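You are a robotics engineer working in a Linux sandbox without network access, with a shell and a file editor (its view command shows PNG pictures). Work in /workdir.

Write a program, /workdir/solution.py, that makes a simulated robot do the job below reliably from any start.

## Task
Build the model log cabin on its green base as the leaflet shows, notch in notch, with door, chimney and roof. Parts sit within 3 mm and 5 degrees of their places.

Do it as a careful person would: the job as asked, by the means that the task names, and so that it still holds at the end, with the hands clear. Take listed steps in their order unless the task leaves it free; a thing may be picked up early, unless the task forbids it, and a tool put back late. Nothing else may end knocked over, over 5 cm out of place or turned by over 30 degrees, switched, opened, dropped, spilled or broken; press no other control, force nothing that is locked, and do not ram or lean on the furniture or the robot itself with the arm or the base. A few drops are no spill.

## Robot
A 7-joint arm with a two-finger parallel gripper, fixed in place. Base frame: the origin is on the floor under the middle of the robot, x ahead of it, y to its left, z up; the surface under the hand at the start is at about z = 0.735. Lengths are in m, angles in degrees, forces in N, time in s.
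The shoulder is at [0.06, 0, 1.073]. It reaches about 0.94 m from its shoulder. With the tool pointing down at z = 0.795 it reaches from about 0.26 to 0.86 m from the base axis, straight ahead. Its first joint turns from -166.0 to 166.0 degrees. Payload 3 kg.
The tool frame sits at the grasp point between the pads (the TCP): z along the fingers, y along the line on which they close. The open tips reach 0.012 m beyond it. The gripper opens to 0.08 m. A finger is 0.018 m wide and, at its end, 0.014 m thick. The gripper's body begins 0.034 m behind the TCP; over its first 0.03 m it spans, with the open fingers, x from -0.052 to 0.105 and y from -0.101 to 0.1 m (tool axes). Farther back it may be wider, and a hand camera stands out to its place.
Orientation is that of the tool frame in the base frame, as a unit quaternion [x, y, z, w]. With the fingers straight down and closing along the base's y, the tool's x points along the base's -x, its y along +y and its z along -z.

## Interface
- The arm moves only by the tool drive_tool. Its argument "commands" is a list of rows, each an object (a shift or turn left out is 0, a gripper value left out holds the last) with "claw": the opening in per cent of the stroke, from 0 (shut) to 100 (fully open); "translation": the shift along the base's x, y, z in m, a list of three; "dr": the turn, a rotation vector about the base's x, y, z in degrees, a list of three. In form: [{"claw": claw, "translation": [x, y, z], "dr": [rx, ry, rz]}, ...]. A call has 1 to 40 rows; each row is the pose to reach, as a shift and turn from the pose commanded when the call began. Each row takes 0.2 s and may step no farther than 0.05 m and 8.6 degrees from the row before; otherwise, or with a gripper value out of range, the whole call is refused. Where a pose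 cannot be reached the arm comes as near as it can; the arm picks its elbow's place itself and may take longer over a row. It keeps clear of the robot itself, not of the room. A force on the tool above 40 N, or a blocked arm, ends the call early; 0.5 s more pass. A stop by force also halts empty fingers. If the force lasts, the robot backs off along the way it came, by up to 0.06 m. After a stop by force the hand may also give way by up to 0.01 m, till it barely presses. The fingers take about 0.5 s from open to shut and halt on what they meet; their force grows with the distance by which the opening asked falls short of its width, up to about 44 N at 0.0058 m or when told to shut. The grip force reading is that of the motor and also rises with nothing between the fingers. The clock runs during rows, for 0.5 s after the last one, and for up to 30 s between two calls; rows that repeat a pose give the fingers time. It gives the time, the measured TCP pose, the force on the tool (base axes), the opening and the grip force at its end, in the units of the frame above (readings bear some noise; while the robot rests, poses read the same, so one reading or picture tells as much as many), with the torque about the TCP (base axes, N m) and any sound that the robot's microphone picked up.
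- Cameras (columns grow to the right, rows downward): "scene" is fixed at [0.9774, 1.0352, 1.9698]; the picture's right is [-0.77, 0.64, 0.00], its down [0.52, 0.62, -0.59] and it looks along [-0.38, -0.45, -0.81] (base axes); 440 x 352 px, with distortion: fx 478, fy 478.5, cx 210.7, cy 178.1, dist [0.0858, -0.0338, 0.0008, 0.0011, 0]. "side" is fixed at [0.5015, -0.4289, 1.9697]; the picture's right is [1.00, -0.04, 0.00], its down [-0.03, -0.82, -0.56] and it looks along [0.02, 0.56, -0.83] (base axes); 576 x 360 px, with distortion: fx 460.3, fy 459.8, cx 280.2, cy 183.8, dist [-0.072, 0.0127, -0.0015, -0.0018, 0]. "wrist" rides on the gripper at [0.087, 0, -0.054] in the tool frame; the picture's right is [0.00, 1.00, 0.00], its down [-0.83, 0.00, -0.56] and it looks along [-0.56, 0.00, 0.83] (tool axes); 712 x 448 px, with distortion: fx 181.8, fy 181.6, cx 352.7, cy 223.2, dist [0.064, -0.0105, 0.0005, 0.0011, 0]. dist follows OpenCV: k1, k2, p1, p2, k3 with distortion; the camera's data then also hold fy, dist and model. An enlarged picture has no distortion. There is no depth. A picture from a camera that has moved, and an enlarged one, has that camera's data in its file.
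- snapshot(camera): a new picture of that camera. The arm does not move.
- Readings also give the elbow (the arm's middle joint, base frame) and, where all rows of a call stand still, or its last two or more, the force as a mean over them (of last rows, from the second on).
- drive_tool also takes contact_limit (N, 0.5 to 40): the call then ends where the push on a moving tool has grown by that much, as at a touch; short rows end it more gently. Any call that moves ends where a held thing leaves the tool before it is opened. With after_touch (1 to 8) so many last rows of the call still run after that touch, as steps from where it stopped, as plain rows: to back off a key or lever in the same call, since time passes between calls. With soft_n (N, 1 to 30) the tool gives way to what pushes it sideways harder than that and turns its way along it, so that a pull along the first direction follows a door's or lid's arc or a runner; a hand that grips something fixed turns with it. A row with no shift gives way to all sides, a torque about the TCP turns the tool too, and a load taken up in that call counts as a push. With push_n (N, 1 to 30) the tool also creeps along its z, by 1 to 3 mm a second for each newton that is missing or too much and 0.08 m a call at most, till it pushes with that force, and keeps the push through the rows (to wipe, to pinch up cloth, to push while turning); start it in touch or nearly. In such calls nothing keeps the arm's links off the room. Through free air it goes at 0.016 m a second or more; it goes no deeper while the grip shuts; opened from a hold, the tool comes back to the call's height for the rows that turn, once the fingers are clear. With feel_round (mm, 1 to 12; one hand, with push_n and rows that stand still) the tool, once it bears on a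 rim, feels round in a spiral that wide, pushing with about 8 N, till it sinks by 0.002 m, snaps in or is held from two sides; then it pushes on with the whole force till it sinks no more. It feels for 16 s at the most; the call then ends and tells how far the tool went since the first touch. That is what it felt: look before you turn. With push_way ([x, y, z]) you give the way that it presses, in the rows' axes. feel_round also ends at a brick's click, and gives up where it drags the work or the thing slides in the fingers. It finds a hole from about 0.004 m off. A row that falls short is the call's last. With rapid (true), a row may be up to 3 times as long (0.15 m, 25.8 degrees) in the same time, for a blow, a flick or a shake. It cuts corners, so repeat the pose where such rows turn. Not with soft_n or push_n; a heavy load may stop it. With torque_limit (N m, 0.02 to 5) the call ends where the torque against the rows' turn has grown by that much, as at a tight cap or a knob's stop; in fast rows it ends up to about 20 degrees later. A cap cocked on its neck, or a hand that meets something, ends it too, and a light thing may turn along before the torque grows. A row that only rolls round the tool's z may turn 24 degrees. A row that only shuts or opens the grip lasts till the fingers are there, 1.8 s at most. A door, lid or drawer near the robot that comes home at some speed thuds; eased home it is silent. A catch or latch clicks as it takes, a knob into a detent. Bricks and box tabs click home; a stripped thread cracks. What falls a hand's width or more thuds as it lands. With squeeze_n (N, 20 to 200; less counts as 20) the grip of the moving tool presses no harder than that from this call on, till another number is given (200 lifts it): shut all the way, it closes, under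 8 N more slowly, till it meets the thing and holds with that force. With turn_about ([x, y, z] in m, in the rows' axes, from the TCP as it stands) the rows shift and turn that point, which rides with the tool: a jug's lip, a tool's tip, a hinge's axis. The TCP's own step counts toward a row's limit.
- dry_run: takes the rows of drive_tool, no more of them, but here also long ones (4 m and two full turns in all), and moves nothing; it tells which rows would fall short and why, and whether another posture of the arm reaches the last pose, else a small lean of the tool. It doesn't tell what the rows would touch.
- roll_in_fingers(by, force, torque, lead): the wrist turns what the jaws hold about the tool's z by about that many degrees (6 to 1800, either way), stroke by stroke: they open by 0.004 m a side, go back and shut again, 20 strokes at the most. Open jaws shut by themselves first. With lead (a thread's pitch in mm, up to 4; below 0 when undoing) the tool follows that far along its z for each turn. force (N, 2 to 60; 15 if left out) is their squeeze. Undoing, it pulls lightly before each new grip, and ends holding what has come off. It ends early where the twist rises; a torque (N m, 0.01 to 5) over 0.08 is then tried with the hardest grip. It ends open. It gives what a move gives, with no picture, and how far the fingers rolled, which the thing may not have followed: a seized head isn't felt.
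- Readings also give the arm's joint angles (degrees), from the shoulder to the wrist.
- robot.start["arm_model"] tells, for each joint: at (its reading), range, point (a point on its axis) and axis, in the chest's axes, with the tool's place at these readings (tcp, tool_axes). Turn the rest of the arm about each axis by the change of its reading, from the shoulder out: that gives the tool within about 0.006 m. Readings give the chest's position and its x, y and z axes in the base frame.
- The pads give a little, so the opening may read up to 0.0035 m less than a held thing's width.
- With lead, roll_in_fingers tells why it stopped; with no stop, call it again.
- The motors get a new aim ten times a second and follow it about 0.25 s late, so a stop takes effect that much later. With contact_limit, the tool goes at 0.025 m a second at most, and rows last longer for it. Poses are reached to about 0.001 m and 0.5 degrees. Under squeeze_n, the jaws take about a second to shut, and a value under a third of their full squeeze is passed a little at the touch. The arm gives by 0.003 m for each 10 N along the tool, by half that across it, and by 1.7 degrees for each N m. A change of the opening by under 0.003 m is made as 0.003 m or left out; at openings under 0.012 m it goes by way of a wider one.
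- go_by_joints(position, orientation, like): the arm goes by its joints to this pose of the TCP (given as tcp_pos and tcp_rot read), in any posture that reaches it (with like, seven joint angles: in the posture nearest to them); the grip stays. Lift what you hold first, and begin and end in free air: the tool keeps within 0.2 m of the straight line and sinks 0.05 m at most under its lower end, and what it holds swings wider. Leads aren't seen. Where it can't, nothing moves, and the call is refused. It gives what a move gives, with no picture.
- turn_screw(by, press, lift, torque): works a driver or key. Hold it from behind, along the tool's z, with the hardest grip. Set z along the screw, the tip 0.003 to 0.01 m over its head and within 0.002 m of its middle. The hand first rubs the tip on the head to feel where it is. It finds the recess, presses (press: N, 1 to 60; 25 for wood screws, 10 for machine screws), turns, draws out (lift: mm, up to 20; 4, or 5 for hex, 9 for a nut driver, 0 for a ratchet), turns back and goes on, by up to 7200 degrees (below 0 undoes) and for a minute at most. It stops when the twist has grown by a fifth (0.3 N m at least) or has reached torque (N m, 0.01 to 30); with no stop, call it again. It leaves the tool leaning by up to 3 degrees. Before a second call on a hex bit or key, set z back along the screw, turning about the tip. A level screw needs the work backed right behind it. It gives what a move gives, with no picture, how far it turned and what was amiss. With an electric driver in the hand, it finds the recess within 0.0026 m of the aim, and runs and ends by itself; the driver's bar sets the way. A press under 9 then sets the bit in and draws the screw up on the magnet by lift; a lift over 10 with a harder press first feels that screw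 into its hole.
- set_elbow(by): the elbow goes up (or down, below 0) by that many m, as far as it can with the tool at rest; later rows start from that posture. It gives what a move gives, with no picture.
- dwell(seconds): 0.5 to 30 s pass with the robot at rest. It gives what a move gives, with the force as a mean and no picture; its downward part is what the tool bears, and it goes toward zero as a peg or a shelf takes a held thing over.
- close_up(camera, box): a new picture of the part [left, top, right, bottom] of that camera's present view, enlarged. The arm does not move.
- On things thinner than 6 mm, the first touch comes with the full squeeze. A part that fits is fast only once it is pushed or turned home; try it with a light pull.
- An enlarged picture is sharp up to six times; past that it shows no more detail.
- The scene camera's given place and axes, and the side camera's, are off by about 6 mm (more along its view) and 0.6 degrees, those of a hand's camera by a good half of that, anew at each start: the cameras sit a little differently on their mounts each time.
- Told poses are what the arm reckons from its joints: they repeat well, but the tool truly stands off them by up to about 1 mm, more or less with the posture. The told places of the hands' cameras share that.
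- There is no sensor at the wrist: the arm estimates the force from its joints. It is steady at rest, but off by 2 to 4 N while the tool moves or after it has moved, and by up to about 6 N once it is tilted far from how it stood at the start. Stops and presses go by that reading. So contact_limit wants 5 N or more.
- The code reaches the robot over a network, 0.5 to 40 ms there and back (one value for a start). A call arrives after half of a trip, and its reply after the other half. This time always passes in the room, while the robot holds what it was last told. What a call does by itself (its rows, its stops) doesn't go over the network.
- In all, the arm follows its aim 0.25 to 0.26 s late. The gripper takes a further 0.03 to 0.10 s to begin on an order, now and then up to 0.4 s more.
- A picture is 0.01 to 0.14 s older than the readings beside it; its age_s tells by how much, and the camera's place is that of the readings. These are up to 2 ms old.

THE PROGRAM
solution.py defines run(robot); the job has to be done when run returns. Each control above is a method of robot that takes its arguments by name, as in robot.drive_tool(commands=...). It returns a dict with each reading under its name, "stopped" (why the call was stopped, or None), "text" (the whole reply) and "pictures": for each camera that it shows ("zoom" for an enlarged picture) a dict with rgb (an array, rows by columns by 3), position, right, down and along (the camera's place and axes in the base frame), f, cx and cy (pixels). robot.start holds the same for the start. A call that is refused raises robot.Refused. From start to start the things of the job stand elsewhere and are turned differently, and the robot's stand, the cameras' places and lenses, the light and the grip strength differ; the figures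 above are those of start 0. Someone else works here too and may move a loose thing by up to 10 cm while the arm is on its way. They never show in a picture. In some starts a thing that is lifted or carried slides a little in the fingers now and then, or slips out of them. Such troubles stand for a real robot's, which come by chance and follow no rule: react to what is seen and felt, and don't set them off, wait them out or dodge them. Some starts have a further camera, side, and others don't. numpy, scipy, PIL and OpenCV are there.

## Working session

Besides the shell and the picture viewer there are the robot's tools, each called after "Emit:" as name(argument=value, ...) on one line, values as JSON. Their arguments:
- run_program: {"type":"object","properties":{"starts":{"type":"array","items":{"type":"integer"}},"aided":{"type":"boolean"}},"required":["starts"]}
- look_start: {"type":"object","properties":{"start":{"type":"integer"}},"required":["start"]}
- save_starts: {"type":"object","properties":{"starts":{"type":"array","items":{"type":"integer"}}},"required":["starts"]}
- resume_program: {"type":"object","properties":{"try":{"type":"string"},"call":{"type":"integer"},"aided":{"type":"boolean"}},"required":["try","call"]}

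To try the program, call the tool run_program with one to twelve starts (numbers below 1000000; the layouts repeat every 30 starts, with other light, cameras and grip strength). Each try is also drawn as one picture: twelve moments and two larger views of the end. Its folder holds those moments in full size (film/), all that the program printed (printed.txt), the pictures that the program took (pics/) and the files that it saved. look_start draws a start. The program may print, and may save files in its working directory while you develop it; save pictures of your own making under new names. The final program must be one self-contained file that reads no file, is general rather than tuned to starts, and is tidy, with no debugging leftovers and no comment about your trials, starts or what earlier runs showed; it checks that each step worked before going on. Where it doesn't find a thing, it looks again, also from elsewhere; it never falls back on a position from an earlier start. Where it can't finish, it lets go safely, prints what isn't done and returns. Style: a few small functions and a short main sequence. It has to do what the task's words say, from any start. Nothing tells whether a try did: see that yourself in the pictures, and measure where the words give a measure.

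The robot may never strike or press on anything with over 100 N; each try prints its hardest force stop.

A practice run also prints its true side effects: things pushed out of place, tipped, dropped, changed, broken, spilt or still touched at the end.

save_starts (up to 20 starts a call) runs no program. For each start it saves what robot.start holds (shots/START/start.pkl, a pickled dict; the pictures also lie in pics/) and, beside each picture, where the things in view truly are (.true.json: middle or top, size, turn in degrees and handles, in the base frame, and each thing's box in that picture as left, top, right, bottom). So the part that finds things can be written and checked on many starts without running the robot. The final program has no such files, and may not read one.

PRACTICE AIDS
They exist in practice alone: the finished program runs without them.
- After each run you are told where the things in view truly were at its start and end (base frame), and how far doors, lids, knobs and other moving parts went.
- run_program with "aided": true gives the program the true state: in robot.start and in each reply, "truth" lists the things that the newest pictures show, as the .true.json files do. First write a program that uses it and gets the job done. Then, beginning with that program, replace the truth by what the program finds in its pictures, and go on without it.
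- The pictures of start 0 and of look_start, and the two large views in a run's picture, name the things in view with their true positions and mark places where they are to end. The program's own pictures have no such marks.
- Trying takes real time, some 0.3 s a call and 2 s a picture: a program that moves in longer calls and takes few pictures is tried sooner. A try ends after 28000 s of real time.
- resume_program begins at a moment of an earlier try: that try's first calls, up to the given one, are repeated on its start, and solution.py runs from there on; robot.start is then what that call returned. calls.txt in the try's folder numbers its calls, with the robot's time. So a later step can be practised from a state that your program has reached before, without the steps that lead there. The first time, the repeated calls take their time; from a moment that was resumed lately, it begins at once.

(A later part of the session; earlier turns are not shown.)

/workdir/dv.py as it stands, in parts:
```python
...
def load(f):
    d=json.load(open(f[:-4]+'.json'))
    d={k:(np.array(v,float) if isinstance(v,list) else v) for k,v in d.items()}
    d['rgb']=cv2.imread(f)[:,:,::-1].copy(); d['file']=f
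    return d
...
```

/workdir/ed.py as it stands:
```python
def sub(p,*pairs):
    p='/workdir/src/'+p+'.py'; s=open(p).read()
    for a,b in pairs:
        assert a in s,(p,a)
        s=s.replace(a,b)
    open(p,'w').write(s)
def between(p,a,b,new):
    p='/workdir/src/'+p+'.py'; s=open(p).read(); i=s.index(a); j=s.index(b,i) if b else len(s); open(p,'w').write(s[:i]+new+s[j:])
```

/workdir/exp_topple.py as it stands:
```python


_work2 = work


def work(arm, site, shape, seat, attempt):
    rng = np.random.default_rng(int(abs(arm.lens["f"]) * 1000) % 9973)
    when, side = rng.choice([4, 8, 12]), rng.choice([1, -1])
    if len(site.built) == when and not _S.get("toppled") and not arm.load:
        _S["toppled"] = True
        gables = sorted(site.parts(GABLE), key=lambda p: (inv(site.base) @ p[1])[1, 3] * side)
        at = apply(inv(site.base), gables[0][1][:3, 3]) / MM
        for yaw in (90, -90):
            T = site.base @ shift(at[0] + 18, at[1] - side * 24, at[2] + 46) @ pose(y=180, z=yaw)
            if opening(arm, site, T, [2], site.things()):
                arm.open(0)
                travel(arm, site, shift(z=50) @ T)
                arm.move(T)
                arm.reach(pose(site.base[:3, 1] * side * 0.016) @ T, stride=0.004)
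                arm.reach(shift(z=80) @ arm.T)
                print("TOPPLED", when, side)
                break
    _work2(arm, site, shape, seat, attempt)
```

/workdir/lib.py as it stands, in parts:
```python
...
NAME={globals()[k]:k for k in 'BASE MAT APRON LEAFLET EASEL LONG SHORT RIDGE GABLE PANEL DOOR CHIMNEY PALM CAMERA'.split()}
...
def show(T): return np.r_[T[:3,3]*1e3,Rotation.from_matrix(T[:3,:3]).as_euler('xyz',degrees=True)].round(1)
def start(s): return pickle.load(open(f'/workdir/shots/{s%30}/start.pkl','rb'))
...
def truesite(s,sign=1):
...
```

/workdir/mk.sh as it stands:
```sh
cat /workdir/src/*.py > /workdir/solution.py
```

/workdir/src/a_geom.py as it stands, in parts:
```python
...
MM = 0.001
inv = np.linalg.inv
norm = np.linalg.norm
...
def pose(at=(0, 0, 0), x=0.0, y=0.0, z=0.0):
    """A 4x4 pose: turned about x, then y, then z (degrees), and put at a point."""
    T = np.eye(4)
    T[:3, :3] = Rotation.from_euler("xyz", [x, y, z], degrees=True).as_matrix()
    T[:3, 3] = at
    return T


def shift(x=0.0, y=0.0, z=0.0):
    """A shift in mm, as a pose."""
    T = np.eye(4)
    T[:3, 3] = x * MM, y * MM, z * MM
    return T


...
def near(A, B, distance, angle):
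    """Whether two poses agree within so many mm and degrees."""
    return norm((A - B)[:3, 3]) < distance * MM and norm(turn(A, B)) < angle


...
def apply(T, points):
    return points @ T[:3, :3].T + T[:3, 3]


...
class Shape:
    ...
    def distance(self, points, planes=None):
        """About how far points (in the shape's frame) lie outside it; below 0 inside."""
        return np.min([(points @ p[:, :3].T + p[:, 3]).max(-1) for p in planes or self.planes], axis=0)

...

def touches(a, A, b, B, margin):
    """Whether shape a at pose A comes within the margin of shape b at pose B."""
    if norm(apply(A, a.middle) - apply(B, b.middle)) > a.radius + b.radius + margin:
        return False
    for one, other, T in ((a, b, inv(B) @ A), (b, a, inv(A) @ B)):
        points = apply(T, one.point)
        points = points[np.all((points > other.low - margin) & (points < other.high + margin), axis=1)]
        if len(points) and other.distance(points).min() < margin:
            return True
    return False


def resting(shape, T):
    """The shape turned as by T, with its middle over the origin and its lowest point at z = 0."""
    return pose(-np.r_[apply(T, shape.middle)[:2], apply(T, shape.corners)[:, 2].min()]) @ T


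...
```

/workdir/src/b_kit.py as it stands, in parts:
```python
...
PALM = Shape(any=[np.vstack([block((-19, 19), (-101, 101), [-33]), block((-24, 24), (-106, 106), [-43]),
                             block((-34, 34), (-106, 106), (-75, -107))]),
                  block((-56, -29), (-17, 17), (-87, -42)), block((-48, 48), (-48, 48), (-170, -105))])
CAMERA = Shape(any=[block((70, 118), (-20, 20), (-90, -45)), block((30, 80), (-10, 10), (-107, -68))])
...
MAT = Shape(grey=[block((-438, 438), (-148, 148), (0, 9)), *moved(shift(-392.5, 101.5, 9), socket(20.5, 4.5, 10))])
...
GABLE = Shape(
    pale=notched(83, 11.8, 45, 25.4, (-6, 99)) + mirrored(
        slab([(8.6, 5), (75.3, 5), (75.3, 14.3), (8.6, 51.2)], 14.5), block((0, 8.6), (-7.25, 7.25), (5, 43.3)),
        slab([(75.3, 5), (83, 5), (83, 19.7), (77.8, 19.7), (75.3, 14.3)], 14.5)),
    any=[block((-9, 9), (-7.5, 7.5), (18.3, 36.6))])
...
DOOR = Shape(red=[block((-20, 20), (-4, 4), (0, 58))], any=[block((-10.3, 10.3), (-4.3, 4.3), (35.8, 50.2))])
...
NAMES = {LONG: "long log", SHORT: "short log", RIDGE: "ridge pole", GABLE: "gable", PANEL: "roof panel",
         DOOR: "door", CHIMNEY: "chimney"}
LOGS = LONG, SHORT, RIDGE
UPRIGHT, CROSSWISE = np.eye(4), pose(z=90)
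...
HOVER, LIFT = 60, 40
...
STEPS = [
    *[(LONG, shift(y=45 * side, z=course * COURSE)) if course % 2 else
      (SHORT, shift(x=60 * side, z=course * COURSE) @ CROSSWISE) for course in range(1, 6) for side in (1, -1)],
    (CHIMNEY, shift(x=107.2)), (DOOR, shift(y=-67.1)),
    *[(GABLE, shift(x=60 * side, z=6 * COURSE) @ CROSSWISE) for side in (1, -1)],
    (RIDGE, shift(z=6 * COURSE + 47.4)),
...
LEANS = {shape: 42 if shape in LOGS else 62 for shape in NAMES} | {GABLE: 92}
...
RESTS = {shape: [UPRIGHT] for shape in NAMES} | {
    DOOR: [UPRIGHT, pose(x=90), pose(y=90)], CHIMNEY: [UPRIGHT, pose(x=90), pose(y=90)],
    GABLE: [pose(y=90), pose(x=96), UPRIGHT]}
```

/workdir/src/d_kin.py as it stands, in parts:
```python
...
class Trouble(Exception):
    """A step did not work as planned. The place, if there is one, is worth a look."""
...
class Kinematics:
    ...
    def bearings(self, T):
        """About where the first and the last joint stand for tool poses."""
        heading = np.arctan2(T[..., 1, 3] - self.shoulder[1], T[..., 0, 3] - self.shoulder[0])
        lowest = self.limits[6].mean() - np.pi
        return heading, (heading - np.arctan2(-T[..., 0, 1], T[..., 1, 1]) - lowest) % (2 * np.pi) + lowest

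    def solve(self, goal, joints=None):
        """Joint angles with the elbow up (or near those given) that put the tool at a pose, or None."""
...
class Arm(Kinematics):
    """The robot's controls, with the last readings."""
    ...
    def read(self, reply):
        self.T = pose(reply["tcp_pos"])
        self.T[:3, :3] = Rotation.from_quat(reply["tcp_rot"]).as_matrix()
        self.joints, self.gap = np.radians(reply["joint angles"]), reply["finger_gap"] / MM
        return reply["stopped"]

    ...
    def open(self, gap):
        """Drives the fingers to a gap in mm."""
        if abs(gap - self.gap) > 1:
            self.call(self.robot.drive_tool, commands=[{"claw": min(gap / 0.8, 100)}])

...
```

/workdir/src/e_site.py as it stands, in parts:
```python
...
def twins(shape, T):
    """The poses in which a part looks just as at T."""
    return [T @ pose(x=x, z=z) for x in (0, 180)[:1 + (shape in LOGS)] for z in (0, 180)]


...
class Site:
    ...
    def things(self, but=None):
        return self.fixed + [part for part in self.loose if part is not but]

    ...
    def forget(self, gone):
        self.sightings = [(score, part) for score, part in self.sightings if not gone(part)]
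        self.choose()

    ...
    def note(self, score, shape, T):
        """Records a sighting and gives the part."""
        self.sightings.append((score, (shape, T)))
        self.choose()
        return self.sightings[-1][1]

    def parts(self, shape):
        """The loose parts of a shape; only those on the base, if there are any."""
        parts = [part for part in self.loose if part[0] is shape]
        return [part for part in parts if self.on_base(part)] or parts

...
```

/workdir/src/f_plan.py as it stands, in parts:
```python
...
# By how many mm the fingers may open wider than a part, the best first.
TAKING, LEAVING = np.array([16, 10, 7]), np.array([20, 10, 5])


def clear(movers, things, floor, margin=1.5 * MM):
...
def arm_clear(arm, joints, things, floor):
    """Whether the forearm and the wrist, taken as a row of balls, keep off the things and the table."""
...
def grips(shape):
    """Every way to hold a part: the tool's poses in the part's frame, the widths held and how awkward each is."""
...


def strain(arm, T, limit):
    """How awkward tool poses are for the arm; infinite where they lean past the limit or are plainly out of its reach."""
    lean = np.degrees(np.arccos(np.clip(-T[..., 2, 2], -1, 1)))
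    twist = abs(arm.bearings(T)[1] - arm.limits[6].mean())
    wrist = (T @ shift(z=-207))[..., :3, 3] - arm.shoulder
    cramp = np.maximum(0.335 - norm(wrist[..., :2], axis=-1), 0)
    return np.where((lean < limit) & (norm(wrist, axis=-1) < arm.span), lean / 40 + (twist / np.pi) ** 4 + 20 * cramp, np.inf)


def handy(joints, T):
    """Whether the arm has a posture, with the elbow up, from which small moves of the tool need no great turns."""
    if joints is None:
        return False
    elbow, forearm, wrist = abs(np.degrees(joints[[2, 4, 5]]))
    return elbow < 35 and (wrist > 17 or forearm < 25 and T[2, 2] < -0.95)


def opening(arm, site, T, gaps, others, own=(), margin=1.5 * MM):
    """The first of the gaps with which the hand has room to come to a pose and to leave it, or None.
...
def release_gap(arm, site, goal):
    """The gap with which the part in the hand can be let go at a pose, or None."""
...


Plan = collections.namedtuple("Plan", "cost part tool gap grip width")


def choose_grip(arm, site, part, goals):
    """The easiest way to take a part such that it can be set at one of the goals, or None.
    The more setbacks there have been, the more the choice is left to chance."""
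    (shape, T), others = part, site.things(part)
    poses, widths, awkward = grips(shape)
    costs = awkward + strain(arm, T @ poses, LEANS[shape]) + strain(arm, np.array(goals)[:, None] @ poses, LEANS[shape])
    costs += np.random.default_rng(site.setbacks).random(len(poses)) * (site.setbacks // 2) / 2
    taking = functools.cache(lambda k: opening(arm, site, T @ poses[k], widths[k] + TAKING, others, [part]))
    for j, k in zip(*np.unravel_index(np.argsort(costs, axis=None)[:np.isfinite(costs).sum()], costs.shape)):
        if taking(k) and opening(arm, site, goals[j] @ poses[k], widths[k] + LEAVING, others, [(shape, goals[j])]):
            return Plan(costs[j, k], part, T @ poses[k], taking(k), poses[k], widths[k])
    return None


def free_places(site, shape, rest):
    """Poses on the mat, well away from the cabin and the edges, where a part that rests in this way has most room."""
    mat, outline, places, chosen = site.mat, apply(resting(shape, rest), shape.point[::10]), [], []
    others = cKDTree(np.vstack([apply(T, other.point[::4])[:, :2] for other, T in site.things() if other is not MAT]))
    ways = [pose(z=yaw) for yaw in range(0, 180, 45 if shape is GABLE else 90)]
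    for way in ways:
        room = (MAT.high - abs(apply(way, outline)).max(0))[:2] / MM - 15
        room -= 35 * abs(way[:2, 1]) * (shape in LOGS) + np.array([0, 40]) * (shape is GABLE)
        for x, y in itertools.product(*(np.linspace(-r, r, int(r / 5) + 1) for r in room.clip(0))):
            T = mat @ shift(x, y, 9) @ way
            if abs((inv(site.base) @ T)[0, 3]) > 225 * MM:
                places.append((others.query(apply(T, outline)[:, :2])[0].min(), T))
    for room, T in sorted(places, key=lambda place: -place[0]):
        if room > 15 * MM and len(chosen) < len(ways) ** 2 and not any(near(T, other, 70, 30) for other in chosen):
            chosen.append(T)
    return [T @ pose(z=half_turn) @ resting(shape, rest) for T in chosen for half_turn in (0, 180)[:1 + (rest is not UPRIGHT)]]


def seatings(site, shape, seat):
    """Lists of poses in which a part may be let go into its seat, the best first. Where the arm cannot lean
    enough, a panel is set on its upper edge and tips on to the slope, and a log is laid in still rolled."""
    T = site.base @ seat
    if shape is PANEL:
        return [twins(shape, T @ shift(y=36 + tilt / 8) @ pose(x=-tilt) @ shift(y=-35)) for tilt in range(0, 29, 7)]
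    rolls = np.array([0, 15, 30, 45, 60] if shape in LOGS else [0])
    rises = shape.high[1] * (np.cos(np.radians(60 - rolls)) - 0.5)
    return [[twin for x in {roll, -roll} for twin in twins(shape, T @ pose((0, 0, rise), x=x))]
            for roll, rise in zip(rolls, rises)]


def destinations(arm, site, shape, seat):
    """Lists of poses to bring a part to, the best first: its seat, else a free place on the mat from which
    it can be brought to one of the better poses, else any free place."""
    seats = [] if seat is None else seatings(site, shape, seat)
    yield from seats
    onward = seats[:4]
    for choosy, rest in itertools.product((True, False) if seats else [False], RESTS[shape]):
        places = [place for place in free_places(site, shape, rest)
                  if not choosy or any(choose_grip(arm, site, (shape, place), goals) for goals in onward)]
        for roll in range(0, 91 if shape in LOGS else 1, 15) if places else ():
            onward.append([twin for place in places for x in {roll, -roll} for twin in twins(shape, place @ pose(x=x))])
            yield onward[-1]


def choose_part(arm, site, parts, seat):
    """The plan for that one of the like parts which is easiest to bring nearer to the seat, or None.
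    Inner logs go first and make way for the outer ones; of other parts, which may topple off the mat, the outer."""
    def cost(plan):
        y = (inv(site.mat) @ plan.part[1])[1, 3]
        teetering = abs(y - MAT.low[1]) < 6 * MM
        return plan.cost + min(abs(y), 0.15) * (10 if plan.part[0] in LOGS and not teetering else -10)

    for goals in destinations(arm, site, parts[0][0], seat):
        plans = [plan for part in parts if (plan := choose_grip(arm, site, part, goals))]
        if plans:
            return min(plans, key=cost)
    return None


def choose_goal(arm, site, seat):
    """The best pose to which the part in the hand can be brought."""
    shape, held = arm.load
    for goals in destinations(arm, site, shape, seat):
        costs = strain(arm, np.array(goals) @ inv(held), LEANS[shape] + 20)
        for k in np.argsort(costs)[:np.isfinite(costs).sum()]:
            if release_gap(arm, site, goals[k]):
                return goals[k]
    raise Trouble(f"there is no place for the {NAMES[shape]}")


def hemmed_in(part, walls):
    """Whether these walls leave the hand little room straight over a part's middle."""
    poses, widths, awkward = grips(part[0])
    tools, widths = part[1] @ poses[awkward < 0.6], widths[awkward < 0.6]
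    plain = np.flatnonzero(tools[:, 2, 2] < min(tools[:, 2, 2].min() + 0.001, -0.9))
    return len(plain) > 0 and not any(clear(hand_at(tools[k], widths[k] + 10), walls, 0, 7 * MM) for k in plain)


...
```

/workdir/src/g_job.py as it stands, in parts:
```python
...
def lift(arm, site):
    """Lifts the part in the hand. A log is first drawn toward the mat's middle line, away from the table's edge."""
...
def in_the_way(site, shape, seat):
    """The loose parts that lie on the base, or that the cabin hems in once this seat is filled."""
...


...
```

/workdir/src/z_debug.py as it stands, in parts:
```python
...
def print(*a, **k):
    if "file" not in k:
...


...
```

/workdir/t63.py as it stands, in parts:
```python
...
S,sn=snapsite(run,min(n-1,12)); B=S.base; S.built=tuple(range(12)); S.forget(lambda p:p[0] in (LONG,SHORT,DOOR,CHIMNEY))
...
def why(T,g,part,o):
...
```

```bash
cd /workdir && grep -n "^def apply" -A4 src/a_geom.py; grep -n "^def inv\|^inv\|^norm\|import" src/a_geom.py; python - <<'E'
from ed import *
between('a_geom','def touches','def resting','''def touches(a, A, b, B, margin):
    """Whether shape a at pose A comes within the margin of shape b at pose B."""
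    middle = (A[:3, :3] @ a.middle + A[:3, 3] - B[:3, 3]) @ B[:3, :3]
    if (abs(middle - b.middle) > b.high - b.middle + a.radius + margin).any():
        return False
    for one, other, T in ((a, b, inv(B) @ A), (b, a, inv(A) @ B)):
        if (abs(apply(T, one.middle) - other.middle) - abs(T[:3, :3]) @ (one.high - one.middle) > other.high - other.middle + margin).any():
            return False
        points = apply(T, one.point)
        points = points[np.all((points > other.low - margin) & (points < other.high + margin), axis=1)]
        if len(points) and other.distance(points).min() < margin:
            return True
    return False


''')
between('f_plan','def strain','def handy','''def strain(arm, site, T, limit):
    """How awkward tool poses are for the arm; infinite where they lean past the limit or are plainly impossible."""
    lean = np.degrees(np.arccos(np.clip(-T[..., 2, 2], -1, 1)))
    twist = abs(arm.bearings(T)[1] - arm.limits[6].mean())
    wrist = (T @ shift(z=-207))[..., :3, 3] - arm.shoulder
    cramp = np.maximum(0.335 - norm(wrist[..., :2], axis=-1), 0)
    lowest = T[..., 2, 3] + (T[..., 2, :3] @ EXTREMES.T).min(-1)
    possible = (lean < limit) & (norm(wrist, axis=-1) < arm.span) & (lowest > site.floor)
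    return np.where(possible, lean / 40 + (twist / np.pi) ** 4 + 20 * cramp, np.inf)


''')
sub('f_plan',('''TAKING, LEAVING = np.array([16, 10, 7]), np.array([20, 10, 5])
''','''TAKING, LEAVING = np.array([16, 10, 7]), np.array([20, 10, 5])
EXTREMES = np.vstack([PALM.corners[:4], CAMERA.corners[:8]])
'''),
('''Plan = collections.namedtuple("Plan", "cost part tool gap grip width")
''','''Plan = collections.namedtuple("Plan", "cost part tool gap grip width")
Goal = collections.namedtuple("Goal", "pose useful", defaults=[lambda: True])
'''))
between('f_plan','def choose_grip','def free_places','''def choose_grip(arm, site, part, goals):
    """The easiest way to take a part such that it can be set at one of the goals, or None.
    The more setbacks there have been, the more the choice is left to chance."""
    (shape, T), others = part, site.things(part)
    poses, widths, awkward = grips(shape)
    tools = np.array([goal.pose for goal in goals])[:, None] @ poses
    costs = awkward + strain(arm, site, T @ poses, LEANS[shape]) + strain(arm, site, tools, LEANS[shape])
    costs += np.random.default_rng(site.setbacks).random(len(poses)) * (site.setbacks // 2) / 2
    taking = functools.cache(lambda k: opening(arm, site, T @ poses[k], widths[k] + TAKING, others, [part]))
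    for j, k in zip(*np.unravel_index(np.argsort(costs, axis=None)[:np.isfinite(costs).sum()], costs.shape)):
        if (taking(k) and opening(arm, site, tools[j, k], widths[k] + LEAVING, others, [(shape, goals[j].pose)])
                and goals[j].useful()):
            return Plan(costs[j, k], part, T @ poses[k], taking(k), poses[k], widths[k])
    return None


''')
between('f_plan','def destinations','def choose_part','''def destinations(arm, site, shape, seat):
    """Lists of goals to bring a part to, the best first: its seat, else a free place on the mat from which
    it can be brought to a better goal, else any free place."""
    def leads_on(place, onward):
        return functools.cache(lambda: not onward or any(choose_grip(arm, site, (shape, place), goals) for goals in onward))

    seats = [] if seat is None else [[Goal(T) for T in poses] for poses in seatings(site, shape, seat)]
    yield from seats
    for onward in (seats[:4], [])[not seats:]:
        for rest in RESTS[shape]:
            places = [Goal(place, leads_on(place, onward)) for place in free_places(site, shape, rest)]
            for roll in range(0, 91 if shape in LOGS else 1, 15) if places else ():
                yield [Goal(twin, useful) for place, useful in places for x in {roll, -roll}
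                       for twin in twins(shape, place @ pose(x=x))]
            if onward and places:
                onward = [*onward, [Goal(twin, useful) for place, useful in places for twin in twins(shape, place)]]


''')
between('f_plan','def choose_goal','def hemmed_in','''def choose_goal(arm, site, seat):
    """The best pose to which the part in the hand can be brought."""
    shape, held = arm.load
    for goals in destinations(arm, site, shape, seat):
        costs = strain(arm, site, np.array([goal.pose for goal in goals]) @ inv(held), LEANS[shape] + 20)
        for k in np.argsort(costs)[:np.isfinite(costs).sum()]:
            if release_gap(arm, site, goals[k].pose) and goals[k].useful():
                return goals[k].pose
    raise Trouble(f"there is no place for the {NAMES[shape]}")


''')
E
python -c "
exec(open('lib.py').read()); print(EXTREMES*1e3)"
timeout 400 python -u t62.py 047_start69 047_start70 047_start72 2>&1 | cut -c1-200 > tmp/a.txt & timeout 400 python -u t62.py 047_start82 047_start85 047_start87  2>&1 | cut -c1-200; wait; cat tmp/a.txt
```

```text
64:def apply(T, points):
65-    return points @ T[:3, :3].T + T[:3, 3]
66-
67-
68-def unit(v):
7:import collections
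8:import contextlib
9:import functools
10:import itertools
12:import cv2
13:import numpy as np
14:from scipy.spatial import ConvexHull, cKDTree
15:from scipy.spatial.transform import Rotation
18:inv = np.linalg.inv
19:norm = np.linalg.norm
[[ -19. -101.  -33.]
 [ -19.  101.  -33.]
 [  19. -101.  -33.]
 [  19.  101.  -33.]
 [  70.  -20.  -90.]
 [  70.  -20.  -45.]
 [  70.   20.  -90.]
 [  70.   20.  -45.]
 [ 118.  -20.  -90.]
 [ 118.  -20.  -45.]
 [ 118.   20.  -90.]
 [ 118.   20.  -45.]]
== 047_start82 [('GABLE', [252, 55, -6, 95, 0, 180]), ('GABLE', [252, 116, -14, 95, 0, 179])]
   [252.3  54.8] grip [-80, 8, 4, -90, 0, -165] w 31.5 lean 16 75 -> [-240, -129, 65, -126, 90, -36]  c4.4 2s
   [-240.1 -129.4] grip [-23, 0, 30, 180, -45, 0] w 14.5 lean 45 45 -> [60, 0, 74, 0, 0, -90]  c2.9 0s
   [252.3 116.4] grip [-78, 11, 4, -90, 0, 180] w 31.5 lean 5 90 -> [-240, -129, 65, -126, 90, -36]  c5.0 1s
   [-240.1 -129.4] grip [-3, 0, 34, 180, -45, 0] w 14.5 lean 45 45 -> [-60, 0, 74, 0, 0, -90]  c2.6 0s
== 047_start85 [('GABLE', [253, 54, -7, 94, 0, 180]), ('GABLE', [254, 118, -16, 95, 0, -180])]
   [252.9  53.8] grip [-80, 8, 4, -90, 0, -165] w 31.5 lean 16 75 -> [244, -28, 65, 172, 90, -144]  c4.4 7s
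   [244.3 -27.9] grip [-23, 0, 30, 180, -45, 0] w 14.5 lean 45 45 -> [60, 0, 74, 0, 0, -90]  c2.9 0s
   [253.6 117.5] grip [-78, 11, 4, -90, 0, 180] w 31.5 lean 5 90 -> [234, -103, 65, -98, 90, -144]  c5.1 5s
   [ 234.4 -102.6] grip [-3, 0, 34, 180, -45, 0] w 14.5 lean 45 45 -> [-60, 0, 74, 0, 0, -90]  c2.5 0s
== 047_start87 [('GABLE', [252, 79, -6, -1, 0, 180]), ('GABLE', [254, 21, -5, 85, 1, -4])]
   [251.8  79.3] grip [36, 0, 29, 180, 0, 180] w 14.5 lean 1 0 -> [60, 0, 74, 0, 0, 90]  c0.9 1s
   [254.3  21.2] grip [-9, 4, 20, -90, 0, 180] w 63.0 lean 5 90 -> [-342, -129, 65, -69, 90, 66]  c3.9 8s
   [-342.3 -128.8] grip [-3, 0, 34, 180, -45, 0] w 14.5 lean 45 45 -> [-60, 0, 74, 0, 0, -90]  c2.9 0s
== 047_start69 [('GABLE', [253, 51, -6, 95, 0, 180]), ('GABLE', [254, 112, -15, 96, 0, 180])]
   [252.8  51.2] grip [-76, 8, 4, 90, 0, -15] w 31.5 lean 15 16 -> [262, -50, -6, 96, 0, 0]  c3.1 155s
   [261.9 -50.4] grip [-6, 11, 20, 90, 0, -15] w 63.0 lean 16 16 -> [262, -50, -6, 96, 0, 0]  c4.4 125s
```

```bash
cd /workdir && cat > t67.py <<'E'
exec(open('t63.py').read().split('for part in S.parts')[0])
S.forget(lambda p:p[0] is GABLE)
print(np.degrees(arm.limits).round().tolist())
def why2(T,part):
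    w=why(T,38,part,S.things())
    if w=='other':
        q=arm.solve(T); 
        for n,aw in (('hover',T@shift(z=-HOVER)),('lift',shift(z=LIFT)@T)):
            q2=arm.solve(aw,q)
            if q2 is None: return n[0]+'-ik'
            if not handy(q2,T): return n[0]+'-hdy'
            if not arm_clear(arm,q2,S.things(),S.floor): return n[0]+'-arm'
    return w[:6]
for xy in ((240,-130),(300,-40),(-240,-130)):
  print(xy)
  for lean in (90,75,60,45):
    for flip in (0,180):
      row=[]
      for az in range(0,360,30):
        T=B@shift(*xy,143)@pose(z=az)@pose(y=180-lean)@pose(z=flip)
        row.append(why2(T,(DOOR,B@shift(z=-900))))
      print('  ',lean,flip,' '.join(f'{w:6}' for w in row))
E
python t67.py 047_start69 | tail -n +2 | cut -c1-200
```

```text
[[-161.0, 161.0], [-96.0, 96.0], [-161.0, 161.0], [34.0, 173.0], [-161.0, 161.0], [-30.0, 176.0], [-206.0, 116.0]]
(240, -130)
   90 0 ik     ik     ik     ik     ok     ok     ok     h-ik   ik     ik     CHIMNE CHIMNE
   90 180 ok     ok     ik     ik     ok     ok     ok     h-ik   ik     ik     CHIMNE CHIMNE
   75 0 ik     ik     ik     ik     ok     ok     ok     h-ik   ik     h-ik   ik     ik    
   75 180 ok     ok     ik     ik     ok     ok     ok     h-ik   ik     h-ik   arm:CH arm:CH
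   60 0 ik     ik     ik     ik     ok     ok     ok     ok     h-ik   h-ik   ik     ik    
   60 180 ok     ok     ik     ik     ok     ok     ok     ok     h-ik   h-ik   ok     ok    
   45 0 ik     ik     ik     handy  ok     ok     ok     ok     ok     ok     ik     ik    
   45 180 ok     ok     ik     handy  ok     ok     ok     ok     ok     ok     ok     ok    
(300, -40)
   90 0 ik     ik     ik     ik     ok     ok     ik     ik     ik     ik     ik     ik    
   90 180 arm:LO ik     ik     ik     ok     ok     ik     ik     ik     ik     ik     arm:LO
   75 0 ik     handy  ik     ik     ok     ok     h-ik   ik     ik     ik     ik     ik    
   75 180 arm:CH handy  ik     ik     ok     ok     h-ik   ik     ik     ik     ik     arm:CH
   60 0 ik     handy  ik     handy  ok     ok     ok     ik     ik     ik     ik     ik    
   60 180 ok     handy  ik     ik     ok     ok     ok     ik     ik     ik     h-ik   ok    
   45 0 ik     ik     ok     handy  ok     ok     ok     h-ik   ik     ik     ik     ik    
   45 180 ok     ok     ok     handy  ok     ok     ok     h-ik   ik     ik     ok     ok    
(-240, -130)
   90 0 ik     ik     ik     ik     ik     ok     ok     arm:LO arm:LO ik     ik     ik    
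   90 180 ok     ok     ok     ik     ik     ik     ok     arm:LO arm:LO ik     ik     ik    
   75 0 ik     ik     ik     ik     ik     ok     ok     other  ok     ik     ik     ik    
   75 180 ok     ok     ok     ik     ik     ik     ok     ok     ok     ik     ik     h-ik  
   60 0 ik     ik     ik     ik     ik     ok     ok     ok     ok     h-ik   h-ik   h-ik  
   60 180 ok     ok     ok     ik     ik     ik     ok     ok     ok     h-ik   h-ik   h-ik  
   45 0 ik     ik     ik     handy  ik     ok     ok     ok     ok     ok     ok     ok    
   45 180 ok     ok     ok     handy  ik     handy  ok     ok     ok     ok     ok     ok    
```

```bash
cd /workdir && cat > t68.py <<'E'
exec(open('t63.py').read().split('for part in S.parts')[0])
S.forget(lambda p:p[0] is GABLE)
for step in (12,13):
    G=B@STEPS[step][1]
    for x in (-46,0,46):
      for flip in (0,180):
        row=[]
        for pitch in range(-90,91,15):
            T=G@shift(x=x,z=31-abs(x)/6)@pose(y=180+pitch)@pose(z=flip)@shift(z=-6)
            w=why(T,20,(GABLE,G),S.things()); row.append(w[:6])
        print(step,f'{x:4}{flip:4}',' '.join(f'{w:6}' for w in row))
    S.built+=(step,)
E
python t68.py 047_start69 | tail -n +2 | cut -c1-200;python t68.py 047_start77 | tail -n +2 | cut -c1-200
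```

```text
12  -46   0 MAT    ik     ik     ik     handy  ok     ok     CHIMNE GABLE  GABLE  GABLE  GABLE  GABLE 
12  -46 180 ik     ik     ik     ik     handy  ok     ok     CHIMNE GABLE  GABLE  GABLE  GABLE  GABLE 
12    0   0 GABLE  GABLE  GABLE  CHIMNE CHIMNE CHIMNE CHIMNE CHIMNE CHIMNE CHIMNE GABLE  GABLE  GABLE 
12    0 180 GABLE  GABLE  GABLE  CHIMNE CHIMNE CHIMNE CHIMNE CHIMNE CHIMNE CHIMNE GABLE  GABLE  GABLE 
12   46   0 GABLE  GABLE  GABLE  GABLE  GABLE  CHIMNE ok     ok     other  ik     ik     EASEL  EASEL 
12   46 180 GABLE  GABLE  GABLE  GABLE  GABLE  CHIMNE ok     ok     other  EASEL  EASEL  EASEL  MAT   
13  -46   0 MAT    ik     ik     ik     handy  ok     ok     ok     GABLE  GABLE  GABLE  GABLE  GABLE 
13  -46 180 ik     ik     ik     ik     handy  ok     ok     ok     GABLE  GABLE  GABLE  GABLE  GABLE 
13    0   0 GABLE  GABLE  GABLE  ok     handy  ok     ok     ok     ok     ik     GABLE  GABLE  GABLE 
13    0 180 GABLE  GABLE  GABLE  ok     handy  ok     ok     ok     ok     ik     GABLE  GABLE  GABLE 
13   46   0 GABLE  GABLE  GABLE  GABLE  GABLE  ok     ok     ok     other  ik     ik     EASEL  EASEL 
13   46 180 GABLE  GABLE  GABLE  GABLE  GABLE  ok     ok     ok     other  EASEL  EASEL  EASEL  MAT   
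12  -46   0 MAT    ik     ik     ik     other  ok     ok     CHIMNE GABLE  GABLE  GABLE  GABLE  GABLE 
12  -46 180 ik     ik     ik     ik     other  ok     ok     CHIMNE GABLE  GABLE  GABLE  GABLE  GABLE 
12    0   0 GABLE  GABLE  GABLE  CHIMNE CHIMNE CHIMNE CHIMNE CHIMNE CHIMNE CHIMNE GABLE  GABLE  GABLE 
12    0 180 GABLE  GABLE  GABLE  CHIMNE CHIMNE CHIMNE CHIMNE CHIMNE CHIMNE CHIMNE GABLE  GABLE  GABLE 
12   46   0 GABLE  GABLE  GABLE  GABLE  GABLE  CHIMNE ok     ok     ok     ok     arm:EA EASEL  EASEL 
12   46 180 GABLE  GABLE  GABLE  GABLE  GABLE  CHIMNE ok     ok     ok     ok     arm:EA EASEL  MAT   
13  -46   0 MAT    ik     ik     ik     handy  handy  ok     ok     GABLE  GABLE  GABLE  GABLE  GABLE 
13  -46 180 ik     ik     ik     ik     handy  handy  ok     ok     GABLE  GABLE  GABLE  GABLE  GABLE 
13    0   0 GABLE  GABLE  GABLE  ik     other  ok     ok     ok     ok     ok     GABLE  GABLE  GABLE 
13    0 180 GABLE  GABLE  GABLE  ik     other  ok     ok     ok     ok     ok     GABLE  GABLE  GABLE 
13   46   0 GABLE  GABLE  GABLE  GABLE  GABLE  ok     ok     ok     ok     ok     arm:EA arm:EA EASEL 
13   46 180 GABLE  GABLE  GABLE  GABLE  GABLE  ok     ok     ok     ok     ok     arm:EA arm:EA MAT   
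```

```bash
cd /workdir && python - <<'E'
from ed import *
between('f_plan','def destinations','def choose_part','''def destinations(arm, site, shape, seat):
    """Lists of goals to bring a part to, the best first: its seat, then free places on the mat in each way to rest.
    Of those, the ones from which it can be brought on to a better goal come first."""
    def leads_on(place, better):
        return functools.cache(lambda: any(choose_grip(arm, site, (shape, place), goals) for goals in better))

    def laid(places, roll):
        return [Goal(twin, useful) for T, useful in places for x in {roll, -roll} for twin in twins(shape, T @ pose(x=x))]

    seats = [] if seat is None else [[Goal(T) for T in poses] for poses in seatings(site, shape, seat)]
    yield from seats
    better = seats[:4]
    for rest in RESTS[shape]:
        if places := [Goal(T) for T in free_places(site, shape, rest)]:
            choices = [[Goal(T, leads_on(T, better)) for T, _ in places], places] if seats else [places]
            yield from itertools.starmap(laid, itertools.product(choices, range(0, 91 if shape in LOGS else 1, 15)))
            better = [*better, laid(places, 0)]


''')
sub('f_plan',('45 if shape is GABLE else 90','30 if shape is GABLE else 90'),('len(chosen) < len(ways) ** 2 and not any(near(T, other, 70, 30)','len(chosen) < 3 * len(ways) and not any(near(T, other, 70, 20)'))
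E
timeout 500 python -u t62.py 047_start69 047_start70 047_start89 2>&1 | cut -c1-200 > tmp/a.txt & timeout 500 python -u t62.py 047_start72 047_start83  2>&1 | cut -c1-200; wait; cat tmp/a.txt
```

```text
== 047_start72 [('GABLE', [252, 54, -6, 96, 0, -180]), ('GABLE', [251, 117, -14, 96, 0, -179])]
   [252.2  53.7] grip [76, 8, 4, -90, 0, -165] w 31.5 lean 16 16 -> [-243, -40, -6, 96, 0, 150]  c2.9 4s
   [-243.2  -39.8] grip [-11, 11, 20, -90, 0, -165] w 63.0 lean 16 75 -> [243, -91, 65, 170, 90, 80]  c4.5 22s
   [242.6 -91.3] grip [-23, 0, 30, 180, 45, 180] w 14.5 lean 45 45 -> [60, 0, 74, 0, 0, 90]  c3.4 1s
  no grip
== 047_start83 [('GABLE', [252, 55, -6, 94, 0, 180]), ('GABLE', [252, 116, -15, 94, 0, -178])]
   [252.1  54.8] grip [-80, 8, 4, -90, 0, -165] w 31.5 lean 16 75 -> [-230, -130, 65, 161, 90, -109]  c4.4 3s
   [-229.5 -130. ] grip [-38, 0, 28, 180, -30, 0] w 14.5 lean 60 30 -> [60, 0, 74, 0, 0, -90]  c3.2 1s
   [252.2 116.4] grip [-78, 11, 4, -90, 0, 180] w 31.5 lean 4 90 -> [-230, -130, 65, 161, 90, -109]  c5.0 1s
   [-229.5 -130. ] grip [-2, 0, 34, 180, -30, 0] w 14.5 lean 60 30 -> [-60, 0, 74, 0, 0, -90]  c2.7 0s
== 047_start69 [('GABLE', [253, 51, -6, 95, 0, 180]), ('GABLE', [254, 112, -15, 96, 0, 180])]
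   [252.8  51.2] grip [-78, 8, 4, 90, 0, 0] w 31.5 lean 5 90 -> [271, -91, 65, 22, 90, -128]  c4.7 12s
   [270.6 -90.6] grip [-37, 0, 29, 180, 15, 180] w 14.5 lean 75 15 -> [60, 0, 74, 0, 0, 90]  c3.2 1s
  no grip
== 047_start70 [('GABLE', [291, 54, -5, 95, 1, 173]), ('GABLE', [253, 122, -14, 95, 0, 180])]
   [290.7  54.4] grip [-78, 4, 4, -90, 0, 180] w 31.5 lean 5 90 -> [253, -132, 66, 176, 90, -94]  c4.4 11s
   [ 252.6 -131.8] grip [-38, 0, 28, 180, 30, 180] w 14.5 lean 60 30 -> [60, 0, 74, 0, 0, -90]  c3.4 1s
   [252.7 122.4] grip [-78, 11, 4, -90, 0, 180] w 31.5 lean 5 90 -> [-219, -24, 66, 146, 90, -94]  c5.1 29s
   [-218.7  -24.1] grip [-54, 0, 23, 0, 90, 0] w 14.5 lean 0 0 -> [253, -132, 66, 176, 90, -94]  c1.2 14s
   [ 252.6 -131.8] grip [-2, 0, 34, 180, 30, 180] w 14.5 lean 60 30 -> [-60, 0, 74, 0, 0, -90]  c2.8 0s
== 047_start89 [('GABLE', [252, 48, -7, 78, 0, -179]), ('GABLE', [288, 104, -6, 105, 2, 172])]
   [288.4 103.7] grip [80, 8, 4, -90, 0, 165] w 31.5 lean 23 75 -> [-239, -2, 65, 120, -90, 120]  c4.6 3s
   [-239.1   -2.2] grip [23, 0, 30, 180, -45, 180] w 14.5 lean 45 45 -> [60, 0, 74, 0, 0, 90]  c2.9 1s
   [252.1  47.7] grip [6, 11, 20, -90, 0, -165] w 63.0 lean 19 75 -> [-285, 2, 65, 150, 90, -60]  c4.5 2s
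   [-284.7    1.9] grip [-1, 0, 35, 180, 15, 180] w 14.5 lean 75 15 -> [-60, 0, 74, 0, 0, 90]  c2.5 0s
```

```bash
cd /workdir && (python t29.py $(seq 0 14) > tmp/t29a.txt 2>&1 &) ; python t29.py $(seq 15 29) > tmp/t29b.txt 2>&1; sleep 20; cat tmp/t29a.txt tmp/t29b.txt | cut -c1-130 | grep -B1 '^  ' | grep -v '^--'; grep -c == tmp/t29a.txt tmp/t29b.txt
cat > t69.py <<'E'
# the lift way for every log of some layouts
exec(open('lib.py').read())
class R: pass
for s in map(int,sys.argv[1:]):
    S=truesite(s); B=S.base; r=R(); r.start=start(s); arm=Arm(r); out=[]
    def drive(poses,**k): drive.last=poses
    arm.drive=drive
    for shape,seat in STEPS[:10]:
        for part in in_the_way(S,shape,seat):
            plan=choose_part(arm,S,[part],None)
            if plan:
                S.forget(lambda p:p is plan.part); arm.load=part[0],inv(plan.grip); arm.width=plan.width
                goal=choose_goal(arm,S,None); S.note(1,part[0],goal); out.append(f'[{len(S.built)} {NAME[part[0]]}->{show(inv(B)@goal)[[0,1,5]].round().astype(int).tolist()}]')
        plan=choose_part(arm,S,S.parts(shape),seat); S.forget(lambda p:p is plan.part); arm.load=shape,inv(plan.grip); arm.gap=arm.width=plan.width; arm.T=plan.tool; arm.joints=arm.solve(arm.T)
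        t0=time.time(); lift(arm,S); a,b=[show(inv(B)@T@arm.load[1])[:2].round().astype(int).tolist() for T in (arm.T,drive.last[-1])]
        if a[1]<-140 or a[1]>60 or time.time()-t0>3: out.append(f'{a}>{b}'+(f' {time.time()-t0:.0f}s' if time.time()-t0>2 else ''))
        S.built+=(len(S.built),)
    print(s,*out,flush=True)
E
python t69.py 0 1 6 10 12 16 17 19 20 21 25 29 | cut -c1-260
```

```text
== 1 10s
  LONG [ -68.5 -226.3  -15.   -88.     0.  -177. ] lean 8 35 w23.0 c2.0 t45   1s
== 12 11s
  PANEL [439.9 -95.5 -16.    0.   -5.5 162. ] lean 5 8 w12 c0.6 t21   2s
== 14 14s
  SHORT [241.2 -58.   -6.    0.    0.   -1. ] lean 0 0 w17.3 c3.5 t0   1s
== 22 12s
  LONG [-330.2  205.1  -15.1  -84.     0.    19. ] lean 6 30 w23.0 c2.4 t60   2s
== 23 10s
  LONG [-247.4  120.9  -15.     0.     0.   178. ] lean 0 0 w17.3 c3.5 t0   0s
tmp/t29a.txt:15
tmp/t29b.txt:15
0 [5 RIDGE->[-316, -119, 0]] [251, -170]>[251, -94] [-228, -170]>[-188, -139] [-394, 135]>[-274, 26]
1 [5 RIDGE->[-296, -119, 0]] [252, -170]>[212, -79] [-228, 79]>[-228, -19] [-68, -226]>[-108, -139]
6 [3 RIDGE->[-316, -79, 0]] [251, -170]>[291, -79] [-187, -226]>[-187, -109] [-281, 144]>[-241, -19]
10 [7 RIDGE->[-326, -139, 0]] [252, -170]>[252, -79] [-237, -214]>[-117, -139] [-396, 151]>[-396, 86]
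12 [252, -170]>[212, -79] [-228, 79]>[-228, -19] [-205, -218]>[-205, -79]
16 [294, -173]>[294, -79] [-228, 80]>[-228, -19] [-288, -226]>[-248, -79]
17 [5 RIDGE->[-306, -19, 0]] [252, -170]>[212, -79] [-228, -170]>[-228, -79] [-228, 80]>[-228, 26]
19 [252, -170]>[212, -79] [-359, -221]>[-199, -109] [-250, 176]>[-250, -19]
20 [5 RIDGE->[382, -1, -90]] [251, -170]>[291, -79] [-229, 80]>[-229, -19] [-278, -224]>[-278, -79]
21 [5 RIDGE->[-296, -139, 0]] [252, -170]>[212, -79] [-127, -236]>[-127, -169] [-322, 125]>[-242, 56]
25 [5 RIDGE->[-266, -139, 0]] [328, -180]>[328, -169] [-273, 162]>[-233, 41] [-34, -226]>[-74, -124]
29 [5 RIDGE->[-316, -19, 0]] [252, -170]>[212, -79] [-326, 135]>[-246, 56] [-138, -234]>[-218, -79]
```

```bash
cd /workdir && python - <<'E'
from ed import *
sub('f_plan',('''Goal = collections.namedtuple("Goal", "pose useful", defaults=[lambda: True])''','''Goal = collections.namedtuple("Goal", "pose cost useful", defaults=[0, lambda: True])'''),
('''    costs += np.random.default_rng(site.setbacks).random(len(poses)) * (site.setbacks // 2) / 2
''','''    costs += np.add.outer([goal.cost for goal in goals], np.random.default_rng(site.setbacks).random(len(poses)) * (site.setbacks // 2) / 2)
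'''),
('''        costs = strain(arm, site, np.array([goal.pose for goal in goals]) @ inv(held), LEANS[shape] + 20)
''','''        tools = np.array([goal.pose for goal in goals]) @ inv(held)
        costs = strain(arm, site, tools, LEANS[shape] + 20) + [goal.cost for goal in goals]
'''),
('''        return [Goal(twin, useful) for T, useful in places for x in {roll, -roll} for twin in twins(shape, T @ pose(x=x))]
''','''        return [Goal(twin, *rest) for T, *rest in places for x in {roll, -roll} for twin in twins(shape, T @ pose(x=x))]
'''),
('''        if places := [Goal(T) for T in free_places(site, shape, rest)]:
            choices = [[Goal(T, leads_on(T, better)) for T, _ in places], places] if seats else [places]
''','''        if places := free_places(site, shape, rest):
            choices = [[Goal(T, cost, leads_on(T, better)) for T, cost, _ in places], places] if seats else [places]
'''))
between('f_plan','def free_places','def seatings','''def free_places(site, shape, rest):
    """Goals on the mat, well away from the cabin and the edges, where a part that rests in this way has most room."""
    mat, outline, places, chosen = site.mat, apply(resting(shape, rest), shape.point[::10]), [], []
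    others = cKDTree(np.vstack([apply(T, other.point[::4])[:, :2] for other, T in site.things() if other is not MAT]))
    ways = [pose(z=yaw) for yaw in range(0, 180, 30 if shape is GABLE else 90)]
    for way in ways:
        bounds = (MAT.high - abs(apply(way, outline)).max(0))[:2] / MM - 15
        bounds -= 35 * abs(way[:2, 1]) * (shape in LOGS) + np.array([0, 40]) * (shape is GABLE)
        for x, y in itertools.product(*(np.linspace(-r, r, int(r / 5) + 1) for r in bounds.clip(0))):
            T = mat @ shift(x, y, 9) @ way
            room = others.query(apply(T, outline)[:, :2])[0].min() / MM
            if abs((inv(site.base) @ T)[0, 3]) > 225 * MM and room > 15:
                places.append(Goal(T, 40 / room + abs(y) / 200))
    for place in sorted(places, key=lambda place: place.cost):
        if len(chosen) < 3 * len(ways) and not any(near(place.pose, other.pose, 70, 20) for other in chosen):
            chosen.append(place)
    return [Goal(T @ pose(z=half_turn) @ resting(shape, rest), cost)
            for T, cost, _ in chosen for half_turn in (0, 180)[:1 + (rest is not UPRIGHT)]]


''')
between('f_plan','def choose_part','def choose_goal','''def choose_part(arm, site, parts, seat):
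    """The plan for that one of the like parts which is easiest to bring nearer to the seat, or None. Logs go from
    the mat's middle to its front, each making way for the next; parts that may topple off its edge go first."""
    def cost(plan):
        y = (inv(site.mat) @ plan.part[1])[1, 3]
        rolls = plan.part[0] in LOGS and abs(y - MAT.low[1]) > 6 * MM
        return plan.cost + (10 * min(abs(y), 0.15) + 1.5 * (y > 0) if rolls else -10 * abs(y))

    for goals in destinations(arm, site, parts[0][0], seat):
        plans = [plan for part in parts if (plan := choose_grip(arm, site, part, goals))]
        if plans:
            return min(plans, key=cost)
    return None


''')
E
python t69.py 0 1 6 10 12 16 > tmp/a.txt & python t69.py 17 19 20 21 25 29 | cut -c1-260; wait; cat tmp/a.txt
```

```text
17 [-228, -170]>[-228, -79] [5 RIDGE->[-255, -99, 0]] [252, -170]>[212, -79] [-228, 80]>[-228, -19]
19 [-359, -221]>[-199, -109] [252, -170]>[212, -79] [-250, 176]>[-250, -19]
20 [5 RIDGE->[-255, -49, 0]] [-278, -224]>[-278, -94] [251, -170]>[291, -79] [-229, 80]>[-229, -4]
21 [-127, -236]>[-247, -124] [5 RIDGE->[-225, -139, 0]] [252, -170]>[212, -79] [-322, 125]>[-242, 56]
25 [5 RIDGE->[-245, -49, 0]] [328, -180]>[328, -169] [-34, -226]>[-74, -124] [-273, 162]>[-273, 101]
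29 [5 RIDGE->[-266, -59, 0]] [252, -170]>[212, -79] [-326, 135]>[-246, 56] [-138, -234]>[-138, -109]
0 [-228, -170]>[-228, -79] [5 RIDGE->[-245, -99, 0]] [251, -170]>[251, -94] [-394, 135]>[-274, 26]
1 [5 RIDGE->[-286, -79, 0]] [252, -170]>[212, -79] [-228, 79]>[-228, -19] [-68, -226]>[-108, -139]
6 [3 RIDGE->[-276, -119, 0]] [-187, -226]>[-187, -154] [251, -170]>[291, -79] [-281, 144]>[-281, -19]
10 [252, -170]>[252, -79] [7 RIDGE->[-248, -33, -90]] [-237, -214]>[-277, -139] [-396, 151]>[-396, 86]
12 [-205, -218]>[-205, -79] [252, -170]>[212, -79] [-228, 79]>[-228, -19]
16 [-288, -226]>[-248, -79] [294, -173]>[294, -79] [-228, 80]>[-228, -19]
```

```bash
cd /workdir && sed -i 's/rng = np.random.default_rng(int(abs(arm.lens\["f"\]) \* 1000) % 9973)/rng = np.random.default_rng(_S.setdefault("seed", int(abs(site.base[0, 3] + site.base[1, 3]) * 1e5)))/' exp_topple.py && grep -n seed exp_topple.py && sh mk.sh && cat exp_topple.py >> solution.py && python -c "
import ast,sys; ast.parse(open('solution.py').read())" && timeout 300 python -u t62.py 047_start82 047_start72 | cut -c1-150
```

```text
7:    rng = np.random.default_rng(_S.setdefault("seed", int(abs(site.base[0, 3] + site.base[1, 3]) * 1e5)))
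== 047_start82 [('GABLE', [252, 55, -6, 95, 0, 180]), ('GABLE', [252, 116, -14, 95, 0, 179])]
   [252.3  54.8] grip [-80, 8, 4, -90, 0, -165] w 31.5 lean 16 75 -> [256, -60, 65, -66, 90, -36]  c5.0 4s
   [255.7 -59.8] grip [-23, 0, 30, 180, -45, 0] w 14.5 lean 45 45 -> [60, 0, 74, 0, 0, -90]  c2.9 0s
   [252.3 116.4] grip [-78, 11, 4, -90, 0, 180] w 31.5 lean 5 90 -> [282, -67, 65, -156, 90, -36]  c5.5 2s
   [281.6 -67.1] grip [-23, 0, 30, 180, 45, 180] w 14.5 lean 45 45 -> [-60, 0, 74, 0, 0, -90]  c3.1 0s
== 047_start72 [('GABLE', [252, 54, -6, 96, 0, -180]), ('GABLE', [251, 117, -14, 96, 0, -179])]
   [252.2  53.7] grip [76, 8, 4, -90, 0, -165] w 31.5 lean 16 105 -> [237, -59, 65, -50, -90, -100]  c3.4 6s
   [236.6 -59.3] grip [54, 0, 23, 0, -90, 0] w 14.5 lean 0 0 -> [-249, -32, 65, -140, -90, -100]  c1.7 14s
   [-248.7  -32.5] grip [23, 0, 30, 180, -45, 180] w 14.5 lean 45 45 -> [60, 0, 74, 0, 0, -90]  c3.2 0s
  no grip
```

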